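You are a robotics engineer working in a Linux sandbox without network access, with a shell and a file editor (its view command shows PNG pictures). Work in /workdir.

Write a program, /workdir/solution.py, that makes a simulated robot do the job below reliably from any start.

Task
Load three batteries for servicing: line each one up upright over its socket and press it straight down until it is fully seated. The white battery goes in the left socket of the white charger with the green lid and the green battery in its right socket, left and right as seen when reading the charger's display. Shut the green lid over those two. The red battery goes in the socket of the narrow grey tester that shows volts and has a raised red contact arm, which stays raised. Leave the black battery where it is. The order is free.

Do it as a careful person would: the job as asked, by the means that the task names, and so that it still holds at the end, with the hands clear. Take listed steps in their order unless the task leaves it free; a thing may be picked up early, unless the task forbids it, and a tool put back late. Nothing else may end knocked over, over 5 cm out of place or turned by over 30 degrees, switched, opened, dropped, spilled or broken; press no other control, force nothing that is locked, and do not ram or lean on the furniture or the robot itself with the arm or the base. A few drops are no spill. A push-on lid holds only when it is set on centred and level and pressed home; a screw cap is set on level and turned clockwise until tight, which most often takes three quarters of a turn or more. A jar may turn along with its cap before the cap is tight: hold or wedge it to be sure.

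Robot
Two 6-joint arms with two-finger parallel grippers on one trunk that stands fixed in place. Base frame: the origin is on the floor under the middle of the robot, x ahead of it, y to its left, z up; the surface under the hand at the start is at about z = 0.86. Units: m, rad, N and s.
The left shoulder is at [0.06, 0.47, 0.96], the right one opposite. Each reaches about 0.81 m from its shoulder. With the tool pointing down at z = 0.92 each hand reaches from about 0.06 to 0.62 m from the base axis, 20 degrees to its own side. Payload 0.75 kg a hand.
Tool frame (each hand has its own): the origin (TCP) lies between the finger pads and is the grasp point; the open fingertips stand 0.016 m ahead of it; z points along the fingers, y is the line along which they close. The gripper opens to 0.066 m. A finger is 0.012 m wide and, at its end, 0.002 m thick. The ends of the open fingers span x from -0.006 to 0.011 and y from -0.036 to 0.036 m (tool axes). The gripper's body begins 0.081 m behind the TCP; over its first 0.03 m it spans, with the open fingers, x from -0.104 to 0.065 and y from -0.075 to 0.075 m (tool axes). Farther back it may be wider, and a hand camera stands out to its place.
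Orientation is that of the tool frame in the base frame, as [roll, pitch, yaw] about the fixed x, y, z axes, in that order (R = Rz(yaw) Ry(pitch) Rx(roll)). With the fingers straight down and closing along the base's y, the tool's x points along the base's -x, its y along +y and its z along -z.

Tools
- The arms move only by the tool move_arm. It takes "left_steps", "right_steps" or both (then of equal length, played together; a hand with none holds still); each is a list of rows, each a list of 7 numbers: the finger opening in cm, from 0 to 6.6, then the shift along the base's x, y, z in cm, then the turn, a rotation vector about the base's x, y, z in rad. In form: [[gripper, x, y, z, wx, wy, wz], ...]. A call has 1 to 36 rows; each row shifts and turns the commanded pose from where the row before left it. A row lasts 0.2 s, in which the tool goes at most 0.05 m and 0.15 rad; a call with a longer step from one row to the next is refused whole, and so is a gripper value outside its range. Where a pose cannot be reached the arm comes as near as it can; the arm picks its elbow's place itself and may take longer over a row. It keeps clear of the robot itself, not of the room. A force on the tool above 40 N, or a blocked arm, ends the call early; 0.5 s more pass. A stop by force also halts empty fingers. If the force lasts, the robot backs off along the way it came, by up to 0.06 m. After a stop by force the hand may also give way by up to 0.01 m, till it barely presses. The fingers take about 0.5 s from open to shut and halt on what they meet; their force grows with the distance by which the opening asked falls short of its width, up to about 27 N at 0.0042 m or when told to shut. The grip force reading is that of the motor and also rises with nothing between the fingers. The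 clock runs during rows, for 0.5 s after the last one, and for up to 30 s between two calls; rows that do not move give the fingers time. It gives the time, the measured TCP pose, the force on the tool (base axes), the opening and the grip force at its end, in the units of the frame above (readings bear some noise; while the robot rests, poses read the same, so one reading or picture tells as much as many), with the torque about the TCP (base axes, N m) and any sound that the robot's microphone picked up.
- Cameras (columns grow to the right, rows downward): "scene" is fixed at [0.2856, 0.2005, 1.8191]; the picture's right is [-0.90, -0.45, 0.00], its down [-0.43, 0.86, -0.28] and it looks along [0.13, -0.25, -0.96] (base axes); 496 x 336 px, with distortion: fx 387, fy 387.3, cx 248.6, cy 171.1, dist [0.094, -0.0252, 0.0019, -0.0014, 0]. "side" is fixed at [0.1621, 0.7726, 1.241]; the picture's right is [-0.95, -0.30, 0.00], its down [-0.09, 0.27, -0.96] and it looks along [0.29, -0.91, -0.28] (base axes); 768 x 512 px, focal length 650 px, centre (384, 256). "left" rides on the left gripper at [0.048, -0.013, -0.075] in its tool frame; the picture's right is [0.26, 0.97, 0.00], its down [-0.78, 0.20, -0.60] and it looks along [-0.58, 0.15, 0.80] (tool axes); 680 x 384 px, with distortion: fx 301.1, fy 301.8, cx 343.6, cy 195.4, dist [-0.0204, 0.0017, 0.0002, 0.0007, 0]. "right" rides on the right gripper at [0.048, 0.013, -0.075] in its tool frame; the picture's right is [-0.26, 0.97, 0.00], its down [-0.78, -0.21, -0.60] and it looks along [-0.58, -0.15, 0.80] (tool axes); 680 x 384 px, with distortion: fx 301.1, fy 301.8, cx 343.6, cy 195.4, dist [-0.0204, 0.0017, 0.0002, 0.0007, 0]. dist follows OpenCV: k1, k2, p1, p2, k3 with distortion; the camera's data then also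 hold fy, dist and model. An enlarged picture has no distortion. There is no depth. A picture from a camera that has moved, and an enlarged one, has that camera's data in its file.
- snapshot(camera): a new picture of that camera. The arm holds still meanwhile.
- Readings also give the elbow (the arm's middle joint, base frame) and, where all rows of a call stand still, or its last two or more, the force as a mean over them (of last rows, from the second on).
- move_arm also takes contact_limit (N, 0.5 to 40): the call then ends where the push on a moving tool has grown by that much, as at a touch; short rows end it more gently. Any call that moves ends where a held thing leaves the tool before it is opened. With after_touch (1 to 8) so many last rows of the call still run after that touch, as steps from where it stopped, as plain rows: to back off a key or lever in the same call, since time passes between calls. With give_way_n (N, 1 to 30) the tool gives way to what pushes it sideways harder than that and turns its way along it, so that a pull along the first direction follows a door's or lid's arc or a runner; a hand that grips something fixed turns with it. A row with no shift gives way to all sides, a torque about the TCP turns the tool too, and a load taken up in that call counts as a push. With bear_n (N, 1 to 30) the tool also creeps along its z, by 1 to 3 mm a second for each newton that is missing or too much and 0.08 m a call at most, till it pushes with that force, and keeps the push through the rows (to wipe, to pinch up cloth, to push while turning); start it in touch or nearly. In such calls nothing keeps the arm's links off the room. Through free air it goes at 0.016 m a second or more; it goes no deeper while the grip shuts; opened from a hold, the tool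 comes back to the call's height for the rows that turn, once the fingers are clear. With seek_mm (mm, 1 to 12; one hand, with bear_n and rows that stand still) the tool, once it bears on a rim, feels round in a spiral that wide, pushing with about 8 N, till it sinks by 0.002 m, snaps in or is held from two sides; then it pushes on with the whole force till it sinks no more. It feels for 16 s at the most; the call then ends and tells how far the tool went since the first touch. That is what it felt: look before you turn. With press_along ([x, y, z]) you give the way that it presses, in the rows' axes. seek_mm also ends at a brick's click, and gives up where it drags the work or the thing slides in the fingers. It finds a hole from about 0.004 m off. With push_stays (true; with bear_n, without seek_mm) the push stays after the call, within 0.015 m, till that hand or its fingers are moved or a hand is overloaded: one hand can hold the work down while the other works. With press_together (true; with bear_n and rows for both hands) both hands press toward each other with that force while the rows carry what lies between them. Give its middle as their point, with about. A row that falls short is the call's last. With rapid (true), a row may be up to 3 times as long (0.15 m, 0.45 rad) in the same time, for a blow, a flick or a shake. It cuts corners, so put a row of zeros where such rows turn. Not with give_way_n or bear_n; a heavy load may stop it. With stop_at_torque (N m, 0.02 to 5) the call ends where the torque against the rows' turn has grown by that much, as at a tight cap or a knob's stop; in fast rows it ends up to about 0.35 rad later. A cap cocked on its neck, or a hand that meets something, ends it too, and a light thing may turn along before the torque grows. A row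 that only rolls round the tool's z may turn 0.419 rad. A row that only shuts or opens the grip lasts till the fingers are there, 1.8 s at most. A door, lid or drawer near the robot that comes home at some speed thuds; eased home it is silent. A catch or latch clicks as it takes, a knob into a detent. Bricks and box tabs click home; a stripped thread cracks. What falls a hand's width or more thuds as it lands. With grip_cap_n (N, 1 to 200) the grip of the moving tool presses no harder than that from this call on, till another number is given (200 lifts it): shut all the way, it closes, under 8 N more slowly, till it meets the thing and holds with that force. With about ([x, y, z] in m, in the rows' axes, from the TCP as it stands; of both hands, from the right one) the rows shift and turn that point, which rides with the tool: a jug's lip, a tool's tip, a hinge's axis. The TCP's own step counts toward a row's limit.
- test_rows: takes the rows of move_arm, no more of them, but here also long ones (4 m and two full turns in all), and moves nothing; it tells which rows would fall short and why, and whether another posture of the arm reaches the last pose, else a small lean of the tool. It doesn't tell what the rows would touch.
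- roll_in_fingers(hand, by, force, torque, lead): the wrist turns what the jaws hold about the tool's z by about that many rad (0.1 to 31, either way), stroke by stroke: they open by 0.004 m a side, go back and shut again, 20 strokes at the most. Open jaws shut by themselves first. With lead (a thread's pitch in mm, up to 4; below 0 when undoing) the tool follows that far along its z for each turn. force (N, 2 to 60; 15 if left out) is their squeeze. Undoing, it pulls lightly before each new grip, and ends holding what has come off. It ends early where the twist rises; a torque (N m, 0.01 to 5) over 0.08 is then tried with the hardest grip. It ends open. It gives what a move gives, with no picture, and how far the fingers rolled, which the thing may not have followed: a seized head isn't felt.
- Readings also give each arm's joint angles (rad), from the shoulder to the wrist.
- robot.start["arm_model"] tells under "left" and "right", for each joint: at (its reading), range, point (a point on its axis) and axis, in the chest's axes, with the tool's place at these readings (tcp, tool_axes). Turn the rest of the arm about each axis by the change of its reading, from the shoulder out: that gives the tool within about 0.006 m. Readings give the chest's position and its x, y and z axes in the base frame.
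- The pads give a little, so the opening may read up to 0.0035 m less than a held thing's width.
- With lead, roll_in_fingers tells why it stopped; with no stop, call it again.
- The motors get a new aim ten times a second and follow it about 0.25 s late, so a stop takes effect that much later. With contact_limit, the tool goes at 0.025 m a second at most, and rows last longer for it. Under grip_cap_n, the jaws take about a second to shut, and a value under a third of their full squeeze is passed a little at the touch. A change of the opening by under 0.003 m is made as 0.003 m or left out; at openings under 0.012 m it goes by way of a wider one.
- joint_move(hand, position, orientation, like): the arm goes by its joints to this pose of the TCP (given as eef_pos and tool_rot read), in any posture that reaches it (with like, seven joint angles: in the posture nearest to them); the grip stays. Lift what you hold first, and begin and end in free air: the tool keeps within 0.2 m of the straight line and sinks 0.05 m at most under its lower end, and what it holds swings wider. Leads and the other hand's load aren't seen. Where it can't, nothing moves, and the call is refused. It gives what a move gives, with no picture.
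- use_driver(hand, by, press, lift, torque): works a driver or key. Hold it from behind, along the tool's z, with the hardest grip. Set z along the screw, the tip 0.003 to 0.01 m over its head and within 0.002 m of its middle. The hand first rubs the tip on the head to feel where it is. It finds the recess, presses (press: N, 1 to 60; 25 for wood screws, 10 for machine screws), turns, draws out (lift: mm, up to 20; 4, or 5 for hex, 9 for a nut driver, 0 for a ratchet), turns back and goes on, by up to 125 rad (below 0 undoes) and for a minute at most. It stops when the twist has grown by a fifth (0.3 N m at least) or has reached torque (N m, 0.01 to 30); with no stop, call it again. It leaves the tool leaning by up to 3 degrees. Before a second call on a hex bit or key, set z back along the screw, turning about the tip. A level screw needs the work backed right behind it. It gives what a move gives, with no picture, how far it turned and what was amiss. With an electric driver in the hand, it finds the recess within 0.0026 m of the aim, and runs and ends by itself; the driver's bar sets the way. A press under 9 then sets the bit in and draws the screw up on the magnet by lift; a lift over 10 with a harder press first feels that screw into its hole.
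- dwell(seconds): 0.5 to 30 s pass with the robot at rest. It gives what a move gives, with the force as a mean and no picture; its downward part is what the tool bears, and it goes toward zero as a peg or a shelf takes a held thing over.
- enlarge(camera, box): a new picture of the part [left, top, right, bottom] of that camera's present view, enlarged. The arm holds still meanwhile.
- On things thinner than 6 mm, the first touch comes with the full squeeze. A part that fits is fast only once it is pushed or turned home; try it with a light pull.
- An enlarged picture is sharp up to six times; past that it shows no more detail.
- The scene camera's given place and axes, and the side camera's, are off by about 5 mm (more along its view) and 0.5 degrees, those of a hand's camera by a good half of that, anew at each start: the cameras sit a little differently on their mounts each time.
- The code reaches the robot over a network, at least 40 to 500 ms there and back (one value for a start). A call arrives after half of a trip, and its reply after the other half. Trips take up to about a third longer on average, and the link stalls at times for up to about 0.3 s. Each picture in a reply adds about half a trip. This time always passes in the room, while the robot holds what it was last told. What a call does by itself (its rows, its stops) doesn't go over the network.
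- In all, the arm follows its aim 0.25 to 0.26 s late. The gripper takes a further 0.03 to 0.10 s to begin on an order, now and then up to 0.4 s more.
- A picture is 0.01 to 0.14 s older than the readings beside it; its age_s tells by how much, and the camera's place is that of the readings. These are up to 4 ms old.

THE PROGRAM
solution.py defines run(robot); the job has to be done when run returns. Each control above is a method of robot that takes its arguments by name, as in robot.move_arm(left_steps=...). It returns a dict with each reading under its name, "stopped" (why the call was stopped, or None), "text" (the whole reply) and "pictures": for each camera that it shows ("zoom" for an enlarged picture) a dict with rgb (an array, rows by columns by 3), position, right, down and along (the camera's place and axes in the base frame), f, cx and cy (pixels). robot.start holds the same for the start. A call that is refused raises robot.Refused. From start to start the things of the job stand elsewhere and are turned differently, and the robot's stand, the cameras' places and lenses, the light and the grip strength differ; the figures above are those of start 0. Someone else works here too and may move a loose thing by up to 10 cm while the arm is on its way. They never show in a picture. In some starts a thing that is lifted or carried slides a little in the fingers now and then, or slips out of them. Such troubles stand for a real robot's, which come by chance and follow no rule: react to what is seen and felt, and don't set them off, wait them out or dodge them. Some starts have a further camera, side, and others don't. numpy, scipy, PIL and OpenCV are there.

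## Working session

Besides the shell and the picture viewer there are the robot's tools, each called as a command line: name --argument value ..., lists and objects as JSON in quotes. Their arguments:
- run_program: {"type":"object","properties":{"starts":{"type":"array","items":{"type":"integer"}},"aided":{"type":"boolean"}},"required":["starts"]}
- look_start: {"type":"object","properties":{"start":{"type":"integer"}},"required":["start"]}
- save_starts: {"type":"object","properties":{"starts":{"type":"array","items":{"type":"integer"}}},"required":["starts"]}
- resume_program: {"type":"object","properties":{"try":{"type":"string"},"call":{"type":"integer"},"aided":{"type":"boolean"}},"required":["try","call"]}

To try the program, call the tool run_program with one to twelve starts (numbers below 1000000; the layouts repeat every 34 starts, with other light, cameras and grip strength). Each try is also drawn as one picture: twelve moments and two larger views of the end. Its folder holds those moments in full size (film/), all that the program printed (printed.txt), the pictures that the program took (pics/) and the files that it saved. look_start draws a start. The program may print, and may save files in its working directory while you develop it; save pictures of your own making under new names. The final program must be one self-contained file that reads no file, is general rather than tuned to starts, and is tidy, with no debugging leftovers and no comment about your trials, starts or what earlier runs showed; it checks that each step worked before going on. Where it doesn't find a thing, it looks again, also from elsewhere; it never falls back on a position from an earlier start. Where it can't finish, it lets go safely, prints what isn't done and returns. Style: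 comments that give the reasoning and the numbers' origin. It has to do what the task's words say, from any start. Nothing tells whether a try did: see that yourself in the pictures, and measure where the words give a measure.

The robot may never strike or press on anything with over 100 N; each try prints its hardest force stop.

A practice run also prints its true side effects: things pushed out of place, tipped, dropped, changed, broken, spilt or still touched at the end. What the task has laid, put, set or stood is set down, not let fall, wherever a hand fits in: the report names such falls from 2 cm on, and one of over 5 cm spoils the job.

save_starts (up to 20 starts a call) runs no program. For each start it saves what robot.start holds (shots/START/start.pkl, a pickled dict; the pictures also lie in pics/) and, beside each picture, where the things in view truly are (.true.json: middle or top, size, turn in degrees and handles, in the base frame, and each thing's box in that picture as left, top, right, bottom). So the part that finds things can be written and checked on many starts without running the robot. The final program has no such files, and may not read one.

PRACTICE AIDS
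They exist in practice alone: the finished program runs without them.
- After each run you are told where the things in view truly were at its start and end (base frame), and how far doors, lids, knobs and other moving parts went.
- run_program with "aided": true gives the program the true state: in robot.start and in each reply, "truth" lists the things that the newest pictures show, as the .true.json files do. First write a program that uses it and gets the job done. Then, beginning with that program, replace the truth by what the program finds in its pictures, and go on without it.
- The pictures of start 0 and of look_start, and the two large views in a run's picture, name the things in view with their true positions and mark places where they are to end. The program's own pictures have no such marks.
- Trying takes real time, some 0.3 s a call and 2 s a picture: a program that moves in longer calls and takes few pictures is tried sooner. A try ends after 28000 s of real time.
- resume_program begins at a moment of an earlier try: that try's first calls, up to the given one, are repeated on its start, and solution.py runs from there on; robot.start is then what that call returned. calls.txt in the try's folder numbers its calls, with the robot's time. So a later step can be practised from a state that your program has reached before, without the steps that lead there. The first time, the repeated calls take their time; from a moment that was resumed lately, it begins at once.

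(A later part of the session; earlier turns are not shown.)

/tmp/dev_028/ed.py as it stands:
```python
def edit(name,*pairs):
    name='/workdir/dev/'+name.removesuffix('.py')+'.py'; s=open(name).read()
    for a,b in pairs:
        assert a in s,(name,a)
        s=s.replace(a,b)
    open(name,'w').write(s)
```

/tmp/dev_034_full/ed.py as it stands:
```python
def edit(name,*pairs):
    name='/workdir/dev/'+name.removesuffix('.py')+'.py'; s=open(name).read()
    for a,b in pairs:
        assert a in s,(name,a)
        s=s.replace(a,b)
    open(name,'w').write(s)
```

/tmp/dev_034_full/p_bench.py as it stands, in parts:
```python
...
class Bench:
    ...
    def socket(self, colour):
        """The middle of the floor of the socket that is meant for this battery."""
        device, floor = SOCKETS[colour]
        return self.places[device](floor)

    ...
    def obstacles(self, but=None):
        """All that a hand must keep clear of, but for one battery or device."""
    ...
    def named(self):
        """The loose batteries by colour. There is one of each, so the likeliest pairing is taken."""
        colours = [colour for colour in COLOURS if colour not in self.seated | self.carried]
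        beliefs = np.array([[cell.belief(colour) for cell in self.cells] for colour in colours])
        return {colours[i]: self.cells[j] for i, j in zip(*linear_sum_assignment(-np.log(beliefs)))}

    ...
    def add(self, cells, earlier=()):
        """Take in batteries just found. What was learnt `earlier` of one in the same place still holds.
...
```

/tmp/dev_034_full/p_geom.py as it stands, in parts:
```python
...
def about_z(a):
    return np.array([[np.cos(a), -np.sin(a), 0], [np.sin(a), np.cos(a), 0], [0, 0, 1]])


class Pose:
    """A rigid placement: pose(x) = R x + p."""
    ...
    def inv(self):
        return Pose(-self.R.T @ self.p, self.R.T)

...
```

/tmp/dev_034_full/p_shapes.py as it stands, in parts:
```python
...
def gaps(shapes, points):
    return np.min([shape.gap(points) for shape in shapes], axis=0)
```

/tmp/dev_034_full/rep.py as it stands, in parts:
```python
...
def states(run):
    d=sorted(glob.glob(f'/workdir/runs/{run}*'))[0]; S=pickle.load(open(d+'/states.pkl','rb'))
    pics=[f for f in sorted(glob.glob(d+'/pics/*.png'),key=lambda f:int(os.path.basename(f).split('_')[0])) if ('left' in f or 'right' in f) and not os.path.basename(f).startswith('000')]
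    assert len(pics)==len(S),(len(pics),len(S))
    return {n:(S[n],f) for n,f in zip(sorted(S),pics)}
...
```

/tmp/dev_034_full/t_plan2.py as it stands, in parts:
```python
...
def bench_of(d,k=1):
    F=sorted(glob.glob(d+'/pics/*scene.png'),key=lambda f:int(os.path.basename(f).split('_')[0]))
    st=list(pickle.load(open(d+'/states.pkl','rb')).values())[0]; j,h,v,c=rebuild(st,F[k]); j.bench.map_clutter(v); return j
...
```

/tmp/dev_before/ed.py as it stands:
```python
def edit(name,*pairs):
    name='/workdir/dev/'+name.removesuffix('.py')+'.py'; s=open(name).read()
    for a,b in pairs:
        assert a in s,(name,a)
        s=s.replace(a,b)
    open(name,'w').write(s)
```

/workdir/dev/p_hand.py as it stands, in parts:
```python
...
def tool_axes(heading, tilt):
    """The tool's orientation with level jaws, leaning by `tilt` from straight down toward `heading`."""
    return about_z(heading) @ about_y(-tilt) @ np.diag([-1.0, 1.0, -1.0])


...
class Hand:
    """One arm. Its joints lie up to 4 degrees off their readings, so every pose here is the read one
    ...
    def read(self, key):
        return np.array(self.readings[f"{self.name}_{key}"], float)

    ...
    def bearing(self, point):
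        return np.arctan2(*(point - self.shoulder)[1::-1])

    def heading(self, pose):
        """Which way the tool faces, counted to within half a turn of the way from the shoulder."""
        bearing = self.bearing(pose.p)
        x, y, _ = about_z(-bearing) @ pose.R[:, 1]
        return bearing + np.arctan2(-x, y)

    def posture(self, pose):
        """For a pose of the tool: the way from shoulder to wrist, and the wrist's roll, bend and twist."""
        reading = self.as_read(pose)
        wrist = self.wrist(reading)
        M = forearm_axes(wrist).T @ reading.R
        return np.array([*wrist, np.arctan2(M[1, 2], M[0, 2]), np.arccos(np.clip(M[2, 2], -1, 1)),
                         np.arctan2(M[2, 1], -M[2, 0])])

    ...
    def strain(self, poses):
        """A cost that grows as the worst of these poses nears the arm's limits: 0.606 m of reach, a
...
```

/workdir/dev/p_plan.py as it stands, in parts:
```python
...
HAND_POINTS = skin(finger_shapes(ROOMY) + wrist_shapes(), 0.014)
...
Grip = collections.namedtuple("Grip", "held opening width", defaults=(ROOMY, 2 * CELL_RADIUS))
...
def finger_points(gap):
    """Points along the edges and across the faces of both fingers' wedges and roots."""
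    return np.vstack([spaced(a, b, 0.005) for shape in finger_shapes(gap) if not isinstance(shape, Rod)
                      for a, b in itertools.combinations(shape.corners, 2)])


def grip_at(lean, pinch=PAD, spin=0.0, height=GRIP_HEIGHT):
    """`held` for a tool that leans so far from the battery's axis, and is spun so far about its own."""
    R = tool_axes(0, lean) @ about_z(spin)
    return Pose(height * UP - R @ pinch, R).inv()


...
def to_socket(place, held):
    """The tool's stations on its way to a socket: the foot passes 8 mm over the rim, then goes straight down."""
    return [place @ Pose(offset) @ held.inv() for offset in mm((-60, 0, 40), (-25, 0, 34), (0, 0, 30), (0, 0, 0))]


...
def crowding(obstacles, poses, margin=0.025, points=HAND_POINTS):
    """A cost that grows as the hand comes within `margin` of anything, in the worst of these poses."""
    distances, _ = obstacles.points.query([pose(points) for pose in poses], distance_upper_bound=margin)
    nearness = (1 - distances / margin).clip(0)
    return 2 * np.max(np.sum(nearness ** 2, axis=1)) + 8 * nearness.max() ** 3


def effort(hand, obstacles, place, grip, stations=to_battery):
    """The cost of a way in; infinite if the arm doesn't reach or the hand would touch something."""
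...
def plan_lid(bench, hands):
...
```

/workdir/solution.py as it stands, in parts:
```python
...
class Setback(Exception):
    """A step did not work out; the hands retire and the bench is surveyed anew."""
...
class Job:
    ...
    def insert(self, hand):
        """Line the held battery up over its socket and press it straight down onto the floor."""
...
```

```bash
cd /workdir; for r in runs/035* runs/033* runs/030* runs/027* runs/026*; do echo $r $(grep -h "LID\|plan\|survey" $r/log.txt | awk '{ if ($2=="LID") printf "%s L%s ", $1,$3; else if ($2=="plan") printf "| %s %s%s ", $1,$3,$6 }' | cut -c1-330); done; sed -n 1,84p dev/p_things.py
```

```text
runs/035_start247786 | [15] white45 [64] L100.5 | [86] green35 [128] L100.8 [134] L101.1 [136] L103.7 [138] L105.0 | [156] red25 [247] L101.3 [248] L94.0 [249] L89.4 [250] L80.5 [251] L76.3 [252] L47.7 [253] L43.3 [254] L40.5 [255] L36.2 [256] L33.8 [257] L30.7 [258] L27.2 [259] L22.0 [260] L16.8 [261] L16.1 [262] L13.3 [266] L10.6 [267] L8.4 [268]
runs/033_start13 | [8] white40 [55] L100.5 [62] L101.8 [68] L102.1 | [82] green30 [144] L102.4 [149] L102.7 [150] L105.0 | [162] red35 [279] L96.3 [280] L87.9 [281] L82.0 [282] L77.0 [283] L50.4 [284] L44.9 [285] L44.6 [286] L39.8 [287] L39.2 [288] L33.1 [289] L30.7 [290] L26.8 [291] L22.4 [292] L15.7 [293] L11.0 [294] L7.5 [295] L8.2 [296] L5.4
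runs/033_start255584 | [16] white30 | [35] green20 [67] L101.0 [68] L102.7 [69] L104.8 | [86] red25 | [157] white30 [254] L97.2 [255] L84.6 [256] L80.8 [257] L76.3 [258] L70.2 [259] L49.0 [260] L45.7 [261] L41.1 [262] L38.2 [263] L34.3 [264] L32.1 [265] L28.2 [266] L23.3 [267] L18.5 [268] L16.9 [269] L8.6 [270] L7.4 [271] L6.7 [272] L4.3 [273] L1.9
runs/033_start3 | [15] white45 [51] L100.5 [81] L100.8 | [94] green35 [127] L101.3 [128] L105.0 | [151] red15 [238] L99.8 [239] L93.5 [240] L90.5 [241] L82.6 [242] L78.3 [243] L47.8 [244] L43.5 [245] L40.0 [246] L37.9 [247] L34.4 [248] L31.8 [249] L27.1 [250] L23.0 [251] L20.2 [252] L15.3 [253] L12.5 [254] L9.7 [255] L8.8 [257] L7.1 [258] L2.0
runs/033_start5 | [8] white40 [50] L100.5 [78] L100.8 [83] L101.1 | [98] green45 [131] L101.4 [136] L101.7 [141] L102.0 [145] L102.3 | [157] red15 [259] L101.2 [261] L92.4 [262] L81.4 [263] L59.8 [264] L52.5 [265] L50.1 [266] L47.3 [267] L44.6 [268] L40.2 [269] L37.3 [270] L34.0 [271] L29.8 [272] L25.2 [273] L23.7 [274] L21.0 [275] L18.0 [276]
runs/033_start8 | [9] white40 [47] L100.5 [76] L100.8 [88] L101.1 [94] L101.4 | [105] green25 [137] L101.7 [141] L105.0 | [158] red15 [252] L98.9 [253] L89.8 [254] L85.3 [255] L78.8 [256] L67.0 [257] L49.4 [258] L44.5 [259] L40.5 [260] L38.9 [261] L34.4 [262] L31.7 [263] L28.4 [264] L25.5 [265] L16.5 [267] L14.4 [268] L12.5 [269] L5.3 [270] L1.
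runs/030_start255584 | [16] white30 | [35] green20 [73] L100.5 | [90] red25 | [137] white25 [163] L100.8 [177] L101.1 [183] L101.4 [200] L101.7 [209] L105.0 | [266] white55 | [310] white-55 | [329] white-55 | [377] white55 | [418] white30 [510] L103.9 [511] L98.3 [512] L91.8 [513] L84.4 [514] L78.3 [515] L76.6 [516] L48.3 [517] L44.9 [518] L41.4 [51
runs/027_start0 | [8] white40 | [40] white115 | [63] white115 | [109] green45 | [146] green115 [156] L100.5 | [189] red15 | [216] red125 | [260] green55 [319] L100.8 | [333] red115 | [373] white55 [414] L101.1 [419] L101.4 [449] L91.4 [450] L78.0 [451] L74.2 [452] L53.2 [453] L50.6 [454] L46.3 [455] L44.3 [456] L39.8 [457] L37.0 [458] L33.6 [45
runs/027_start28 | [15] white45 | [54] white45 | [82] white45 | [180] white125 | [199] green35 [220] L100.5 [225] L101.2 | [241] red25 | [276] red135 | [326] green45 | [374] green55 [414] L101.5 | [435] red55 | [582] white55
runs/027_start4 | [15] white30 | [53] white125 | [105] green20 | [123] red25 | [163] red-65 | [213] green20 [231] L100.5 | [239] green55 [294] L100.8 | [305] white55 [349] L101.1 [379] L96.2 [380] L85.3 [381] L81.2 [382] L74.6 [383] L51.7 [384] L47.4 [385] L44.8 [386] L39.8 [387] L37.8 [388] L34.6 [389] L30.9 [390] L28.7 [391] L25.8 [392] L23.4
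runs/026_start13 | [8] white40 | [41] green30 | [68] red35 | [91] white-55 | [142] green30 | [191] red55 | [214] red55 | [237] white55 [271] L100.5 [278] L100.8 [314] L95.1 [315] L85.3 [316] L78.3 [317] L66.7 [318] L48.9 [319] L47.5 [320] L44.2 [321] L40.3 [322] L37.9 [323] L33.6 [324] L30.8 [325] L26.1 [326] L19.0 [327] L15.4 [328] L14.5 [329]
runs/026_start28 | [15] white45 | [52] green35 | [84] red20 | [121] white45 [161] L100.5 | [234] red25 | [334] green-45 | [400] green135 | [468] green135 | [534] green135 | [600] green135 | [669] green-45
runs/026_start4 | [15] white30 | [52] green20 | [72] red25 | [105] white30 [152] L100.5 [153] L101.0 [155] L101.4 | [173] green20 | [202] red25 | [281] green20 | [312] green75 | [344] green75 | [377] green75 | [472] green75
# ----------------------------------------------------------------------------------------------
# The things of the job. Sizes are measured on enlarged pictures; colours are as they show when
# the bench shows as WOOD.
# ----------------------------------------------------------------------------------------------
BENCH = 0.86  # the height of the bench, as the task gives it
WOOD, DARK, STEEL = (175, 135, 85), (38, 34, 31), (165, 158, 150)
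SLEEVES = {"white": (190, 178, 162), "green": (52, 100, 42), "red": (150, 35, 25), "black": (35, 31, 27)}
COLOURS, BARE = list(SLEEVES), 4  # what a pixel may show: one of these colours, or else bare bench
CELL_RADIUS, CELL_LENGTH = 0.007, 0.050
FLOOR, RIM = 0.022, 0.044  # a socket's floor and rim over the bench; its 18 mm leave 2 mm a side
HINGE, LID_OPEN = np.array([0.062, 0.0, 0.076]), np.radians(100)

# A device's x runs from its display to its hinge, so whoever reads the display has +y on the left.
SOCKETS = {"white": ("charger", np.array([0.02, 0.03, FLOOR])),
           "green": ("charger", np.array([0.02, -0.03, FLOOR])),
           "red": ("tester", np.array([0.02, 0.0, FLOOR]))}


def mm(*values):
    return np.array(values, float) / 1000


def battery_shapes(colour, shaded=False, lying=False):
    """Body, label, cap and top; z rises from the foot. The cap mirrors the bench or, lying, the ceiling.
    In the hand's shadow the cap and a white sleeve may be lighter or darker than what is behind them."""
    sleeve = None if shaded and colour == "white" else SLEEVES[colour]
    cap, top = (None, None) if shaded else (None if lying else WOOD, STEEL)
    return [Rod(0.0068, mm(0.4, 36.2), sleeve), Rod(0.00725, mm(3, 33), sleeve),
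            Rod(0.00675, mm(36.2, 47.3), cap), Rod(0.0065, mm(47.3, 47.7), top, weight=0.5)]


def socket_shape(colour):
    return box(mm(-12.9, 12.9), mm(-12.9, 12.9), (0, RIM - FLOOR), DARK, 0.0008, pose=Pose(SOCKETS[colour][1]))


def lid_shapes(angle):
    hinge = Pose(HINGE, about_y(angle) @ about_z(np.pi))
    return [box(mm(0.7, 62.2), mm(-49.6, 49.6), mm(-3.1, 4.3), SLEEVES["green"], 0.002, 0.5, hinge),
            box(mm(62, 78.3), mm(-24.8, 24.8), mm(-1.9, 3.4), DARK, 0.0015, 0.5, hinge)]


def charger_shapes():
    """Sockets, case, plinth (its shadow blurs its outline), hinge wall and display."""
    return [socket_shape("white"), socket_shape("green"),
            box(mm(-65, 65), mm(-65, 65), mm(5.6, 22), (195, 182, 168), 0.0048),
            box(mm(-65, 65), mm(-65, 65), mm(2, 9.8), DARK, 0.001, 0.3),
            box(mm(51.5, 64), mm(-49.3, 49.3), mm(20, 73.2), (170, 160, 150), 0.002),
            box(mm(-53.3, -30), mm(-32.4, 51.2), mm(21.9, 22.4), (8, 14, 6))]


def tester_shapes():
    """Socket, case, plinth, post, display, contact arm and test button."""
    hinge = Pose(mm(62, 0, 79), about_y(LID_OPEN) @ about_z(np.pi))
    return [socket_shape("red"), box(mm(-70, 70), mm(-42.4, 42.4), mm(5.6, 22), (118, 108, 102), 0.0024),
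            box(mm(-70, 70), mm(-43, 43), mm(2, 9.8), DARK, 0.001, 0.3),
            box(mm(56.1, 67.9), mm(-11.8, 11.8), mm(22, 75.7), DARK, 0.0015),
            box(mm(-60.8, -34.9), mm(-20.2, 42.3), mm(21.9, 22.4), (160, 160, 130)),
            box(mm(-3.7, 66.9), mm(-9.8, 9.8), mm(-2.5, 2.8), SLEEVES["red"], 0.0015, 0.5, hinge),
            Rod(0.0087, mm(22, 27.5), SLEEVES["red"], pose=Pose(mm(-18, -28, 0)))]


def finger_shapes(gap):
    """Each finger's wedge, knuckle and root in the tool's frame, for that reading of the gap."""
    shapes = []
    for side in (1, -1):
        def across(*span):
            return sorted(side * (gap / 2 + mm(*span)))
        wedge = [*itertools.product(mm(-2.9, 7.4), across(1, 2.8), [0.020]),
                 *itertools.product(mm(-20.5, 17.5), across(5.7, 24.9), [-0.030])]
        shapes += [Hull(wedge, DARK),
                   Rod(0.0099, across(6, 27.4), DARK, 0.0, Pose(mm(17.7, 0, -48.8), turn([-np.pi / 2, 0, 0]))),
                   box(mm(-21, 20), across(6, 25), mm(-81, -29), DARK, weight=0.0)]
    return shapes


def wrist_shapes():
    """Camera, finger rail, the block opposite the camera, and wrist, in the tool's frame."""
    spans = [((30, 66), (-28, 28), (-100, -66)), ((-35, 35), (-75, 75), (-115, -81)),
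             ((-112, -30), (-22, 22), (-140, -90)), ((-40, 40), (-40, 40), (-240, -110))]
    return [box(*(mm(*span) for span in block), DARK) for block in spans]


def placed(shapes, pose):
    return [shape.placed(pose) for shape in shapes]
```

```bash
cd /workdir; cat > /tmp/t_near.py <<'E'
import sys; sys.argv=['','none']
exec(open('/workdir/dev/t_plan2.py').read())
j=bench_of('/workdir/runs/035_start247786'); B=j.bench; hand=j.hands[1]; cell=B.named()['white']; O=B.obstacles(but=cell); C=B.places['charger']
for col in ('white','green'):
 for lean in (35,45,50):
  g=Grip(grip_at(np.radians(lean)))
  for hd in (0,5,10,15,20,25,30):
    pl=Pose(B.socket(col),about_z(np.radians(hd))); S=to_socket(pl,g.held); P=S[-1](HAND_POINTS); d,i=O.points.query(P); k=d.argmin()
    print(col,lean,hd,f"eff {effort(hand,O,pl,g,to_socket):.1f} strain {hand.strain(S):.1f} crowd {crowding(O,S):.1f} sp {max(np.linalg.norm(hand.posture(p)[:3]) for p in S):.3f} d {d[k]*1000:.0f} hand",(HAND_POINTS[k]*1000).round(),'obs',(C.inv()(O.points.data[i[k]])*1000).round(),'room',round(gaps(O.shapes,S[-1](finger_points(.036))).min()*1000,1))
E
python3 /tmp/t_near.py
```

```text
white 35 0 eff inf strain inf crowd 2.1 sp 0.608 d 14 hand [ 5. 14. 16.] obs [22. 45. 43.] room 11.0
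white 35 5 eff inf strain inf crowd 2.2 sp 0.602 d 14 hand [ 5. 14. 16.] obs [22. 45. 43.] room 10.8
white 35 10 eff 12.1 strain 9.6 crowd 2.4 sp 0.596 d 14 hand [ -9. -28.  16.] obs [52.  5. 63.] room 10.5
white 35 15 eff 10.8 strain 7.6 crowd 3.1 sp 0.592 d 12 hand [ -9. -28.  16.] obs [52.  5. 63.] room 10.1
white 35 20 eff 10.3 strain 6.2 crowd 4.1 sp 0.588 d 10 hand [ -9. -28.  16.] obs [52. 10. 63.] room 9.5
white 35 25 eff 10.5 strain 5.3 crowd 5.3 sp 0.585 d 8 hand [ -9. -28.  16.] obs [52. 10. 63.] room 9.0
white 35 30 eff 11.0 strain 4.7 crowd 6.3 sp 0.584 d 7 hand [ -9. -28.  16.] obs [52. 15. 63.] room 8.3
white 45 0 eff 6.2 strain 4.1 crowd 1.9 sp 0.582 d 15 hand [ 5. 14. 16.] obs [22. 45. 43.] room 11.4
white 45 5 eff 4.1 strain 2.0 crowd 2.0 sp 0.574 d 15 hand [ 5. 14. 16.] obs [22. 45. 43.] room 11.1
white 45 10 eff 3.1 strain 0.8 crowd 2.3 sp 0.567 d 14 hand [ -9. -28.  16.] obs [52.  5. 68.] room 10.7
white 45 15 eff 3.2 strain 0.2 crowd 3.0 sp 0.561 d 12 hand [ -9. -28.  16.] obs [52.  5. 68.] room 10.1
white 45 20 eff 3.9 strain 0.0 crowd 3.9 sp 0.556 d 10 hand [ -9. -28.  16.] obs [52. 10. 68.] room 9.5
white 45 25 eff 5.1 strain 0.0 crowd 5.0 sp 0.553 d 8 hand [ -9. -28.  16.] obs [52. 10. 68.] room 8.7
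white 45 30 eff 6.1 strain 0.0 crowd 6.0 sp 0.551 d 7 hand [ -9. -28.  16.] obs [52. 15. 68.] room 8.7
white 50 0 eff 3.2 strain 1.3 crowd 1.7 sp 0.570 d 15 hand [ 5. 14. 16.] obs [22. 45. 43.] room 11.7
white 50 5 eff 2.2 strain 0.2 crowd 1.9 sp 0.561 d 15 hand [ 5. 14. 16.] obs [22. 45. 43.] room 11.4
white 50 10 eff 2.2 strain 0.0 crowd 2.2 sp 0.554 d 14 hand [ -9. -28.  16.] obs [52.  5. 68.] room 10.9
white 50 15 eff 2.9 strain 0.0 crowd 2.8 sp 0.547 d 12 hand [ -9. -28.  16.] obs [52.  5. 68.] room 10.2
white 50 20 eff 3.7 strain 0.0 crowd 3.7 sp 0.542 d 10 hand [ -9. -28.  16.] obs [52. 10. 68.] room 9.5
white 50 25 eff 5.0 strain 0.1 crowd 4.8 sp 0.538 d 8 hand [ -9. -28.  16.] obs [52. 10. 68.] room 9.1
white 50 30 eff 6.3 strain 0.4 crowd 5.9 sp 0.536 d 7 hand [ -9. -28.  16.] obs [52. 10. 68.] room 9.1
green 35 0 eff 3.7 strain 1.5 crowd 2.2 sp 0.571 d 14 hand [ 5. 14. 16.] obs [ 22. -15.  43.] room 11.0
green 35 5 eff 2.9 strain 0.6 crowd 2.2 sp 0.566 d 14 hand [ 5. 14. 16.] obs [ 22. -15.  43.] room 10.8
green 35 10 eff 2.5 strain 0.2 crowd 2.3 sp 0.561 d 14 hand [ 5. 14. 16.] obs [ 22. -15.  43.] room 10.5
green 35 15 eff 3.1 strain 0.0 crowd 3.0 sp 0.557 d 12 hand [ -9. -28.  16.] obs [ 52. -50.  63.] room 10.1
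green 35 20 eff 4.2 strain 0.0 crowd 4.2 sp 0.555 d 10 hand [ -9. -28.  16.] obs [ 52. -50.  63.] room 9.5
green 35 25 eff 5.3 strain 0.0 crowd 5.3 sp 0.553 d 8 hand [ -9. -28.  16.] obs [ 52. -50.  63.] room 9.0
green 35 30 eff 6.3 strain 0.0 crowd 6.2 sp 0.552 d 7 hand [ -9. -28.  16.] obs [ 52. -45.  63.] room 8.3
green 45 0 eff 2.0 strain 0.0 crowd 1.9 sp 0.544 d 15 hand [ 5. 14. 16.] obs [ 22. -15.  43.] room 11.4
green 45 5 eff 2.1 strain 0.0 crowd 2.0 sp 0.536 d 15 hand [ 5. 14. 16.] obs [ 22. -15.  43.] room 11.1
green 45 10 eff 2.2 strain 0.0 crowd 2.1 sp 0.530 d 15 hand [ 5. 14. 16.] obs [ 22. -15.  43.] room 10.7
green 45 15 eff 2.9 strain 0.0 crowd 2.9 sp 0.525 d 12 hand [ -9. -28.  16.] obs [ 52. -50.  68.] room 10.1
green 45 20 eff 4.0 strain 0.0 crowd 3.9 sp 0.522 d 10 hand [ -9. -28.  16.] obs [ 52. -50.  68.] room 9.5
green 45 25 eff 5.1 strain 0.0 crowd 5.1 sp 0.520 d 8 hand [ -9. -28.  16.] obs [ 52. -50.  68.] room 8.7
green 45 30 eff 6.2 strain 0.0 crowd 6.1 sp 0.519 d 7 hand [ -9. -28.  16.] obs [ 52. -45.  68.] room 8.7
green 50 0 eff 1.9 strain 0.0 crowd 1.8 sp 0.531 d 15 hand [ 5. 14. 16.] obs [ 22. -15.  43.] room 11.7
green 50 5 eff 1.9 strain 0.0 crowd 1.8 sp 0.523 d 15 hand [ 5. 14. 16.] obs [ 22. -15.  43.] room 11.4
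green 50 10 eff 2.0 strain 0.0 crowd 2.0 sp 0.516 d 15 hand [ 5. 14. 16.] obs [ 22. -15.  43.] room 10.9
green 50 15 eff 2.8 strain 0.0 crowd 2.7 sp 0.511 d 12 hand [ -9. -28.  16.] obs [ 52. -50.  68.] room 10.2
green 50 20 eff 4.1 strain 0.3 crowd 3.7 sp 0.507 d 10 hand [ -9. -28.  16.] obs [ 52. -50.  68.] room 9.5
green 50 25 eff 5.9 strain 1.0 crowd 4.9 sp 0.504 d 8 hand [ -9. -28.  16.] obs [ 52. -50.  68.] room 9.1
green 50 30 eff 7.4 strain 1.4 crowd 5.9 sp 0.503 d 7 hand [ -9. -28.  16.] obs [ 52. -50.  68.] room 9.1
```

```bash
cd /workdir; cat > /tmp/t_lid.py <<'E'
import sys; sys.argv=['','none']
exec(open('/workdir/dev/t_plan2.py').read())
from multiprocessing import Pool
new=Hand.strain
def old(self,poses):
    *wrist, roll, bend, twist = np.array([self.posture(pose) for pose in poses]).T
    span = np.linalg.norm(wrist, axis=0)
    nearness = [(span - 0.57) / 0.015, (0.24 - span) / 0.03, (0.45 - bend) / 0.15, (bend - 1.9) / 0.15,(np.abs(roll) - 1.3) / 0.6, (np.abs(twist) - 1.6) / 0.65]
    worst = np.max(nearness, axis=1).clip(0)
    return np.inf if worst.max() > 1.9 else np.sum(worst ** 2)
def one(d):
    j=bench_of(d); B=j.bench; o=[]
    for col in ('white','green','red'):
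        if col in B.named(): B.cells.remove(B.named()[col]); B.seated.add(col)
    for f in (old,new):
        Hand.strain=f
        hand,L=plan_lid(B,j.hands); sp=max(np.linalg.norm(hand.posture(p)[:3]) for p in L)
        s=f"lid {hand.name[0]} {np.degrees(hand.heading(L[0])):.0f} {np.degrees(np.arccos(-L[0].R[2,2])):.0f} sp{sp*1000:.0f} views"
        for h,dev in ((j.hands[1],'charger'),(j.hands[0],'charger'),(j.hands[0],'tester')):
            spot=B.places[dev].p; heading=.6*h.bearing(spot)
            P=[Pose(spot + about_z(heading) @ [-back, 0, 0.21], tool_axes(heading, lean)) for back, lean in ((0.135, 0.26), (0.17, 0.4), (0.21, 0.55))]
            k=next((i for i,p in enumerate(P) if h.strain([p])<1),2); s+=f" {k}:{np.linalg.norm(h.posture(P[k])[:3])*1000:.0f}"
        o.append(s)
    return f"{int(d.split('start')[1])%34:2d} "+' | '.join(o)
D={}
for d in sorted(glob.glob('/workdir/runs/*/states.pkl')):
    d=os.path.dirname(d); n=int(d.split('start')[1])%34
    if int(os.path.basename(d)[:3])>=14 and len(glob.glob(d+'/pics/*scene.png'))>3: D[n]=d
with Pool(2) as p: print('\n'.join(p.map(one,[D[n] for n in sorted(D)])))
E
python3 /tmp/t_lid.py
```

```text
 0 lid r 36 50 sp587 views 1:546 0:584 0:434 | lid r 36 50 sp587 views 1:546 1:532 0:434
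 1 lid r 36 45 sp587 views 0:583 0:584 0:433 | lid r 36 50 sp570 views 1:532 1:533 0:433
 2 lid r 42 40 sp560 views 0:530 2:547 0:491 | lid r 42 40 sp560 views 0:530 2:547 0:491
 3 lid r 48 45 sp569 views 0:552 1:571 0:466 | lid r 42 45 sp562 views 0:552 2:515 0:466
 4 lid r 42 40 sp553 views 0:518 2:582 0:523 | lid r 42 40 sp553 views 0:518 2:582 0:523
 5 lid r 36 50 sp577 views 1:538 0:584 0:434 | lid r 36 50 sp577 views 1:538 1:532 0:434
 6 lid r 42 40 sp542 views 0:509 2:584 0:526 | lid r 42 40 sp542 views 0:509 2:584 0:526
 7 lid r 49 45 sp573 views 0:556 1:571 0:465 | lid r 43 45 sp567 views 0:556 2:515 0:465
 8 lid r 42 40 sp573 views 0:541 2:547 0:493 | lid r 42 45 sp556 views 0:541 2:547 0:493
 9 lid r 42 45 sp570 views 0:558 1:574 0:468 | lid r 36 45 sp565 views 0:558 2:518 0:468
10 lid r 42 45 sp568 views 0:559 1:563 0:458 | lid r 36 45 sp564 views 0:559 1:563 0:458
11 lid r 42 45 sp571 views 0:547 2:595 0:537 | lid r 36 45 sp564 views 0:547 2:595 0:537
12 lid r 48 45 sp567 views 0:550 1:574 0:469 | lid r 42 45 sp560 views 0:550 2:518 0:469
13 lid r 42 45 sp573 views 0:546 2:607 0:550 | lid r 42 50 sp558 views 0:546 2:607 0:550
14 lid r 42 40 sp562 views 0:533 2:543 0:489 | lid r 48 45 sp552 views 0:533 2:543 0:489
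15 lid r 42 40 sp545 views 0:510 2:587 0:530 | lid r 42 40 sp545 views 0:510 2:587 0:530
16 lid r 42 50 sp582 views 1:538 1:539 0:440 | lid r 36 50 sp578 views 1:538 1:539 0:440
17 lid r 42 40 sp556 views 0:527 2:544 0:489 | lid r 42 40 sp556 views 0:527 2:544 0:489
18 lid r 42 40 sp573 views 0:548 1:566 0:462 | lid r 42 45 sp556 views 0:548 1:566 0:462
19 lid r 48 45 sp570 views 0:554 1:564 0:459 | lid r 42 45 sp563 views 0:554 1:564 0:459
20 lid r 42 45 sp575 views 0:566 1:560 0:456 | lid r 48 50 sp565 views 0:566 1:560 0:456
21 lid r 42 40 sp571 views 0:541 2:545 0:490 | lid r 42 45 sp554 views 0:541 2:545 0:490
26 lid r 42 40 sp551 views 0:517 2:581 0:523 | lid r 42 40 sp551 views 0:517 2:581 0:523
28 lid r 42 45 sp576 views 0:554 2:573 0:519 | lid r 42 50 sp560 views 0:554 2:573 0:519
30 lid r 43 45 sp511 views 0:489 2:617 0:554 | lid r 43 45 sp511 views 0:489 2:617 0:554
```

```bash
cd /workdir; python3 - <<'E'
import sys; sys.path.insert(0,'dev')
from ed import edit
edit('p_debug',('''    try: return _lower(s,hand,goal,*b)
    finally: del hand.follow
''','''    try: r=_lower(s,hand,goal,*b)
    finally: del hand.follow
    if hand.colour in INJECT.get('stop',[]) and r[2]<.012:
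        INJECT['stop'].remove(hand.colour); say('INJECT stop'); raise Setback('injected stop')
    return r
'''))
E
cat dev/inj.sh; dev/inj.sh "dict(stop=['white'])"; grep -n "^INJECT" solution.py
```

```text
#!/bin/bash
# inj.sh 'python dict': build with debug and that injection
/workdir/dev/mk.sh p_debug; sed -i "s/^INJECT={}/INJECT=$1/" /workdir/solution.py
1639:INJECT=dict(stop=['white'])
```

run_program --starts '[34028,68054,102068,136107,170152,204180]' --aided true

```text
start 34028: the program ran to its end; ended at 482 s after 256 calls; force stops 0; side effects: none; picture: runs/037_start34028/film.png
truly, at the start (base frame, m): rechargeable battery middle [0.47, -0.037, 0.885], turned -31.0 degrees; battery charger first well top [0.62, -0.07, 0.882], turned -90.0 degrees; rechargeable battery middle [0.485, -0.164, 0.885], turned -31.0 degrees; battery charger second well top [0.62, -0.13, 0.882], turned -90.0 degrees; battery charger lid middle [0.669, -0.1, 0.97], turned to 100.2 degrees (shut 0.0, open 105.0); alkaline battery middle [0.432, 0.291, 0.885], turned -109.0 degrees; battery tester well top [0.52, 0.07, 0.882], turned -90.0 degrees; alkaline battery middle [0.39, -0.12, 0.885], turned 90.0 degrees; battery tester test button middle [0.482, 0.042, 0.885], slid to -0.0 (shut 0.0, open 0.003); battery tester contact lid middle [0.568, 0.07, 0.97], turned to 100.1 degrees (shut 0.0, open 105.0); battery tester middle [0.5, 0.07, 0.898], turned -90.0 degrees; light bulb middle [0.458, -0.34, 0.917], turned 90.0 degrees; light bulb middle [0.458, -0.435, 0.917], turned 90.0 degrees; battery charger middle [0.6, -0.1, 0.896], turned -90.0 degrees; hard drive middle [0.428, 0.385, 0.873], turned -90.0 degrees; drive eraser start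 button middle [0.703, 0.13, 1.003], slid to -0.0 (shut 0.0, open 0.003)
truly, at the end (base frame, m): rechargeable battery middle [0.616, -0.072, 0.907], turned -22.0 degrees; battery charger first well top [0.618, -0.071, 0.882], turned -89.0 degrees; rechargeable battery middle [0.619, -0.131, 0.907], turned -34.0 degrees; battery charger second well top [0.619, -0.131, 0.882], turned -89.0 degrees; battery charger lid middle [0.626, -0.101, 0.937], turned to 0.4 degrees (shut 0.0, open 105.0); alkaline battery middle [0.518, 0.072, 0.907], turned -164.0 degrees; battery tester well top [0.52, 0.07, 0.882], turned -90.0 degrees; alkaline battery middle [0.39, -0.12, 0.885], turned 90.0 degrees; light bulb middle [0.458, -0.34, 0.917], turned 90.0 degrees
truly, parts that move: battery charger lid turns from 0 (shut) to 105 (open) degrees: 100.2 at the start, 0.4 to 105 on the way, 0.4 at the end; battery tester test button slides from 0 (shut) to 3 (open) mm: -0 at the start, -0 to -0 on the way, -0 at the end; battery tester contact lid turns from 0 (shut) to 105 (open) degrees: 100.1 at the start, 100.1 to 100.8 on the way, 100.8 at the end; drive eraser start button slides from 0 (shut) to 3 (open) mm: -0 at the start, -0 to -0 on the way, -0 at the end; drive eraser drawer slides from 0 (shut) to 170 (open) mm: 0 at the start, 0 to 0 on the way, 0 at the end; bulb tester test button slides from 0 (shut) to 3 (open) mm: -0 at the start, -0 to -0 on the way, -0 at the end
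Setback: injected stop.

start 68054: the program ran to its end; ended at 387 s after 283 calls; force stops 0; side effects: none; picture: runs/037_start68054/film.png
truly, at the start (base frame, m): rechargeable battery middle [0.412, 0.022, 0.885], turned 51.0 degrees; battery charger first well top [0.57, -0.02, 0.882], turned -90.0 degrees; rechargeable battery middle [0.427, -0.181, 0.885], turned -150.0 degrees; battery charger second well top [0.57, -0.08, 0.882], turned -90.0 degrees; battery charger lid middle [0.619, -0.05, 0.97], turned to 100.2 degrees (shut 0.0, open 105.0); alkaline battery middle [0.435, 0.233, 0.885], turned 40.0 degrees; battery tester well top [0.47, 0.12, 0.882], turned -90.0 degrees; alkaline battery middle [0.34, -0.07, 0.885], turned 90.0 degrees; battery tester test button middle [0.432, 0.092, 0.885], slid to -0.0 (shut 0.0, open 0.003); battery tester contact lid middle [0.518, 0.12, 0.97], turned to 100.1 degrees (shut 0.0, open 105.0); battery tester middle [0.45, 0.12, 0.898], turned -90.0 degrees; light bulb middle [0.408, -0.29, 0.917], turned 90.0 degrees; light bulb middle [0.408, -0.385, 0.917], turned 90.0 degrees; battery charger middle [0.55, -0.05, 0.896], turned -90.0 degrees; drive eraser start button middle [0.653, 0.18, 1.003], slid to -0.0 (shut 0.0, open 0.003); bulb stand middle [0.408, -0.385, 0.871], turned -90.0 degrees
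truly, at the end (base frame, m): rechargeable battery middle [0.563, -0.027, 0.907], turned 55.0 degrees; battery charger first well top [0.566, -0.025, 0.882], turned -89.0 degrees; rechargeable battery middle [0.564, -0.087, 0.907], turned -123.0 degrees; battery charger second well top [0.567, -0.085, 0.882], turned -89.0 degrees; battery charger lid middle [0.574, -0.054, 0.937], turned to 0.4 degrees (shut 0.0, open 105.0); alkaline battery middle [0.47, 0.121, 0.907], turned 57.0 degrees; battery tester well top [0.47, 0.12, 0.882], turned -90.0 degrees; alkaline battery middle [0.34, -0.07, 0.885], turned 90.0 degrees; light bulb middle [0.408, -0.29, 0.917], turned 90.0 degrees; light bulb middle [0.408, -0.385, 0.917], turned 90.0 degrees; battery tester test button middle [0.432, 0.092, 0.885], slid to -0.0 (shut 0.0, open 0.003); battery tester middle [0.45, 0.12, 0.898], turned -90.0 degrees; hard drive middle [0.378, 0.435, 0.873], turned -90.0 degrees
truly, parts that move: battery charger lid turns from 0 (shut) to 105 (open) degrees: 100.2 at the start, 0.4 to 105 on the way, 0.4 at the end; battery tester test button slides from 0 (shut) to 3 (open) mm: -0 at the start, -0 to -0 on the way, -0 at the end; battery tester contact lid turns from 0 (shut) to 105 (open) degrees: 100.1 at the start, 100.1 to 100.3 on the way, 100.3 at the end; drive eraser start button slides from 0 (shut) to 3 (open) mm: -0 at the start, -0 to -0 on the way, -0 at the end; bulb tester test button slides from 0 (shut) to 3 (open) mm: -0 at the start, -0 to -0 on the way, -0 at the end; drive eraser drawer slides from 0 (shut) to 170 (open) mm: 0 at the start, 0 to 0 on the way, 0 at the end
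Setback: injected stop.

start 102068: the program ran to its end; ended at 397 s after 273 calls; force stops 0; side effects: none; picture: runs/037_start102068/film.png
truly, at the start (base frame, m): rechargeable battery middle [0.463, 0.021, 0.885], turned -122.0 degrees; battery charger first well top [0.57, 0.03, 0.882], turned -90.0 degrees; rechargeable battery middle [0.478, -0.166, 0.885], turned -158.0 degrees; battery charger second well top [0.57, -0.03, 0.882], turned -90.0 degrees; battery charger lid middle [0.619, 0.0, 0.97], turned to 100.2 degrees (shut 0.0, open 105.0); alkaline battery middle [0.449, 0.305, 0.885], turned 50.0 degrees; battery tester well top [0.47, 0.17, 0.882], turned -90.0 degrees; light bulb middle [0.408, -0.24, 0.917], turned 90.0 degrees; alkaline battery middle [0.34, -0.02, 0.885], turned 90.0 degrees; battery tester test button middle [0.432, 0.142, 0.885], slid to -0.0 (shut 0.0, open 0.003); battery tester contact lid middle [0.518, 0.17, 0.97], turned to 100.1 degrees (shut 0.0, open 105.0); battery tester middle [0.45, 0.17, 0.898], turned -90.0 degrees; light bulb middle [0.408, -0.335, 0.917], turned 90.0 degrees; bulb stand middle [0.408, -0.335, 0.871], turned -90.0 degrees; light bulb middle [0.408, -0.43, 0.917], turned 90.0 degrees; battery charger middle [0.55, 0.0, 0.896], turned -90.0 degrees
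truly, at the end (base frame, m): rechargeable battery middle [0.57, 0.031, 0.907], turned -140.0 degrees; battery charger first well top [0.569, 0.031, 0.882], turned -89.0 degrees; rechargeable battery middle [0.572, -0.028, 0.907], turned -101.0 degrees; battery charger second well top [0.57, -0.029, 0.882], turned -89.0 degrees; battery charger lid middle [0.577, 0.001, 0.937], turned to 0.4 degrees (shut 0.0, open 105.0); alkaline battery middle [0.469, 0.171, 0.907], turned 62.0 degrees; battery tester well top [0.47, 0.17, 0.882], turned -90.0 degrees; light bulb middle [0.408, -0.24, 0.917], turned 90.0 degrees; alkaline battery middle [0.34, -0.02, 0.885], turned 90.0 degrees; light bulb middle [0.408, -0.335, 0.917], turned 90.0 degrees; battery tester test button middle [0.432, 0.142, 0.885], slid to -0.0 (shut 0.0, open 0.003); battery tester middle [0.45, 0.17, 0.898], turned -90.0 degrees; bulb stand middle [0.408, -0.335, 0.871], turned -90.0 degrees; light bulb middle [0.408, -0.43, 0.917], turned 90.0 degrees; battery tester contact lid middle [0.518, 0.17, 0.97], turned to 100.3 degrees (shut 0.0, open 105.0)
truly, parts that move: battery charger lid turns from 0 (shut) to 105 (open) degrees: 100.2 at the start, 0.4 to 105 on the way, 0.4 at the end; battery tester test button slides from 0 (shut) to 3 (open) mm: -0 at the start, -0 to -0 on the way, -0 at the end; battery tester contact lid turns from 0 (shut) to 105 (open) degrees: 100.1 at the start, 100.1 to 100.3 on the way, 100.3 at the end; drive eraser start button slides from 0 (shut) to 3 (open) mm: -0 at the start, -0 to -0 on the way, -0 at the end; drive eraser drawer slides from 0 (shut) to 170 (open) mm: 0 at the start, 0 to 0 on the way, 0 at the end; bulb tester test button slides from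 0 (shut) to 3 (open) mm: -0 at the start, -0 to -0 on the way, -0 at the end
Setback: injected stop.

start 136107: the program ran to its end; ended at 449 s after 321 calls; force stops 0; side effects: none; picture: runs/037_start136107/film.png
truly, at the start (base frame, m): rechargeable battery middle [0.457, 0.023, 0.885], turned -178.0 degrees; battery charger first well top [0.57, 0.03, 0.882], turned -90.0 degrees; rechargeable battery middle [0.378, -0.053, 0.885], turned 53.0 degrees; battery charger second well top [0.57, -0.03, 0.882], turned -90.0 degrees; battery charger lid middle [0.619, 0.0, 0.97], turned to 100.2 degrees (shut 0.0, open 105.0); alkaline battery middle [0.5, 0.254, 0.885], turned -140.0 degrees; battery tester well top [0.47, 0.17, 0.882], turned -90.0 degrees; alkaline battery middle [0.34, -0.02, 0.885], turned 90.0 degrees; light bulb middle [0.408, -0.24, 0.917], turned 90.0 degrees; battery tester test button middle [0.432, 0.142, 0.885], slid to -0.0 (shut 0.0, open 0.003); battery tester contact lid middle [0.518, 0.17, 0.97], turned to 100.1 degrees (shut 0.0, open 105.0); battery tester middle [0.45, 0.17, 0.898], turned -90.0 degrees; light bulb middle [0.408, -0.335, 0.917], turned 90.0 degrees; bulb stand middle [0.408, -0.335, 0.871], turned -90.0 degrees; light bulb middle [0.408, -0.43, 0.917], turned 90.0 degrees; battery charger middle [0.55, 0.0, 0.896], turned -90.0 degrees
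truly, at the end (base frame, m): rechargeable battery middle [0.567, 0.032, 0.907], turned 171.0 degrees; battery charger first well top [0.568, 0.032, 0.882], turned -89.0 degrees; rechargeable battery middle [0.568, -0.028, 0.907], turned 21.0 degrees; battery charger second well top [0.569, -0.028, 0.882], turned -89.0 degrees; battery charger lid middle [0.576, 0.002, 0.937], turned to 0.4 degrees (shut 0.0, open 105.0); alkaline battery middle [0.471, 0.169, 0.907], turned -99.0 degrees; battery tester well top [0.47, 0.17, 0.882], turned -90.0 degrees; light bulb middle [0.408, -0.24, 0.917], turned 90.0 degrees; alkaline battery middle [0.34, -0.02, 0.885], turned 90.0 degrees; light bulb middle [0.408, -0.335, 0.917], turned 90.0 degrees; battery tester test button middle [0.432, 0.142, 0.885], slid to -0.0 (shut 0.0, open 0.003); bulb stand middle [0.408, -0.335, 0.871], turned -90.0 degrees; light bulb middle [0.408, -0.43, 0.917], turned 90.0 degrees; battery tester middle [0.45, 0.17, 0.898], turned -90.0 degrees; battery tester contact lid middle [0.518, 0.17, 0.97], turned to 100.3 degrees (shut 0.0, open 105.0)
truly, parts that move: battery charger lid turns from 0 (shut) to 105 (open) degrees: 100.2 at the start, 0.4 to 105 on the way, 0.4 at the end; battery tester test button slides from 0 (shut) to 3 (open) mm: -0 at the start, -0 to -0 on the way, -0 at the end; battery tester contact lid turns from 0 (shut) to 105 (open) degrees: 100.1 at the start, 100.1 to 100.3 on the way, 100.3 at the end; drive eraser start button slides from 0 (shut) to 3 (open) mm: -0 at the start, -0 to -0 on the way, -0 at the end; drive eraser drawer slides from 0 (shut) to 170 (open) mm: 0 at the start, 0 to 0 on the way, 0 at the end; bulb tester test button slides from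 0 (shut) to 3 (open) mm: -0 at the start, -0 to -0 on the way, -0 at the end
Setback: injected stop.

start 170152: the program ran to its end; ended at 414 s after 266 calls; force stops 0; side effects: none; picture: runs/037_start170152/film.png
truly, at the start (base frame, m): rechargeable battery middle [0.407, 0.019, 0.885], turned -35.0 degrees; battery charger first well top [0.57, 0.03, 0.882], turned -90.0 degrees; rechargeable battery middle [0.377, -0.053, 0.885], turned 81.0 degrees; battery charger second well top [0.57, -0.03, 0.882], turned -90.0 degrees; battery charger lid middle [0.619, 0.0, 0.97], turned to 100.2 degrees (shut 0.0, open 105.0); alkaline battery middle [0.378, 0.247, 0.885], turned -85.0 degrees; battery tester well top [0.47, 0.17, 0.882], turned -90.0 degrees; alkaline battery middle [0.34, -0.02, 0.885], turned 90.0 degrees; battery tester contact lid middle [0.518, 0.17, 0.97], turned to 100.1 degrees (shut 0.0, open 105.0); light bulb middle [0.408, -0.24, 0.917], turned 90.0 degrees; battery tester test button middle [0.432, 0.142, 0.885], slid to -0.0 (shut 0.0, open 0.003); battery tester middle [0.45, 0.17, 0.898], turned -90.0 degrees; light bulb middle [0.408, -0.335, 0.917], turned 90.0 degrees; battery charger middle [0.55, 0.0, 0.896], turned -90.0 degrees; drive eraser start button middle [0.653, 0.23, 1.003], slid to -0.0 (shut 0.0, open 0.003); bulb stand middle [0.408, -0.335, 0.871], turned -90.0 degrees
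truly, at the end (base frame, m): rechargeable battery middle [0.568, 0.033, 0.907], turned 24.0 degrees; battery charger first well top [0.569, 0.032, 0.882], turned -89.0 degrees; rechargeable battery middle [0.572, -0.027, 0.907], turned 29.0 degrees; battery charger second well top [0.57, -0.028, 0.882], turned -89.0 degrees; battery charger lid middle [0.577, 0.002, 0.937], turned to 0.4 degrees (shut 0.0, open 105.0); alkaline battery middle [0.469, 0.17, 0.907], turned -55.0 degrees; battery tester well top [0.47, 0.17, 0.882], turned -90.0 degrees; light bulb middle [0.408, -0.24, 0.917], turned 90.0 degrees; alkaline battery middle [0.34, -0.02, 0.885], turned 90.0 degrees; light bulb middle [0.408, -0.335, 0.917], turned 90.0 degrees; battery tester test button middle [0.432, 0.142, 0.885], slid to -0.0 (shut 0.0, open 0.003); battery tester middle [0.45, 0.17, 0.898], turned -90.0 degrees; battery tester contact lid middle [0.518, 0.17, 0.97], turned to 100.3 degrees (shut 0.0, open 105.0); bulb stand middle [0.408, -0.335, 0.871], turned -90.0 degrees; light bulb middle [0.408, -0.43, 0.917], turned 90.0 degrees
truly, parts that move: battery charger lid turns from 0 (shut) to 105 (open) degrees: 100.2 at the start, 0.4 to 105 on the way, 0.4 at the end; battery tester contact lid turns from 0 (shut) to 105 (open) degrees: 100.1 at the start, 100.1 to 100.3 on the way, 100.3 at the end; battery tester test button slides from 0 (shut) to 3 (open) mm: -0 at the start, -0 to -0 on the way, -0 at the end; drive eraser start button slides from 0 (shut) to 3 (open) mm: -0 at the start, -0 to -0 on the way, -0 at the end; drive eraser drawer slides from 0 (shut) to 170 (open) mm: 0 at the start, 0 to 0 on the way, 0 at the end; bulb tester test button slides from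 0 (shut) to 3 (open) mm: -0 at the start, -0 to -0 on the way, -0 at the end
Setback: injected stop.

start 204180: the program ran to its end; ended at 625 s after 354 calls; force stops 0; side effects: none; picture: runs/037_start204180/film.png
truly, at the start (base frame, m): rechargeable battery middle [0.358, -0.021, 0.885], turned 37.0 degrees; battery charger first well top [0.57, -0.02, 0.882], turned -90.0 degrees; rechargeable battery middle [0.411, -0.22, 0.885], turned 21.0 degrees; battery charger second well top [0.57, -0.08, 0.882], turned -90.0 degrees; battery charger lid middle [0.619, -0.05, 0.97], turned to 100.2 degrees (shut 0.0, open 105.0); alkaline battery middle [0.361, 0.249, 0.885], turned 6.0 degrees; battery tester well top [0.47, 0.12, 0.882], turned -90.0 degrees; alkaline battery middle [0.34, -0.07, 0.885], turned 90.0 degrees; battery tester test button middle [0.432, 0.092, 0.885], slid to -0.0 (shut 0.0, open 0.003); light bulb middle [0.408, -0.29, 0.917], turned 90.0 degrees; battery tester contact lid middle [0.518, 0.12, 0.97], turned to 100.1 degrees (shut 0.0, open 105.0); battery tester middle [0.45, 0.12, 0.898], turned -90.0 degrees; light bulb middle [0.408, -0.385, 0.917], turned 90.0 degrees; bulb stand middle [0.408, -0.385, 0.871], turned -90.0 degrees; battery charger middle [0.55, -0.05, 0.896], turned -90.0 degrees; drive eraser start button middle [0.653, 0.18, 1.003], slid to -0.0 (shut 0.0, open 0.003)
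truly, at the end (base frame, m): rechargeable battery middle [0.567, -0.019, 0.907], turned 83.0 degrees; battery charger first well top [0.569, -0.02, 0.882], turned -89.0 degrees; rechargeable battery middle [0.567, -0.08, 0.907], turned 92.0 degrees; battery charger second well top [0.569, -0.08, 0.882], turned -89.0 degrees; battery charger lid middle [0.577, -0.05, 0.937], turned to 0.4 degrees (shut 0.0, open 105.0); alkaline battery middle [0.471, 0.12, 0.907], turned 24.0 degrees; battery tester well top [0.47, 0.12, 0.882], turned -90.0 degrees; alkaline battery middle [0.34, -0.07, 0.885], turned 90.0 degrees; light bulb middle [0.408, -0.29, 0.917], turned 90.0 degrees; light bulb middle [0.408, -0.385, 0.917], turned 90.0 degrees; battery tester test button middle [0.432, 0.092, 0.885], slid to -0.0 (shut 0.0, open 0.003); battery tester middle [0.45, 0.12, 0.898], turned -90.0 degrees; hard drive middle [0.378, 0.435, 0.873], turned -90.0 degrees; bulb stand middle [0.408, -0.385, 0.871], turned -90.0 degrees; battery tester contact lid middle [0.518, 0.12, 0.97], turned to 100.3 degrees (shut 0.0, open 105.0)
truly, parts that move: battery charger lid turns from 0 (shut) to 105 (open) degrees: 100.2 at the start, 0.4 to 105 on the way, 0.4 at the end; battery tester test button slides from 0 (shut) to 3 (open) mm: -0 at the start, -0 to -0 on the way, -0 at the end; battery tester contact lid turns from 0 (shut) to 105 (open) degrees: 100.1 at the start, 100.1 to 100.3 on the way, 100.3 at the end; drive eraser start button slides from 0 (shut) to 3 (open) mm: -0 at the start, -0 to -0 on the way, -0 at the end; bulb tester test button slides from 0 (shut) to 3 (open) mm: -0 at the start, -0 to -0 on the way, -0 at the end; drive eraser drawer slides from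 0 (shut) to 170 (open) mm: 0 at the start, 0 to 0 on the way, 0 at the end
Setback: what was taken for the white battery is of another colour.
Setback: injected stop.
```

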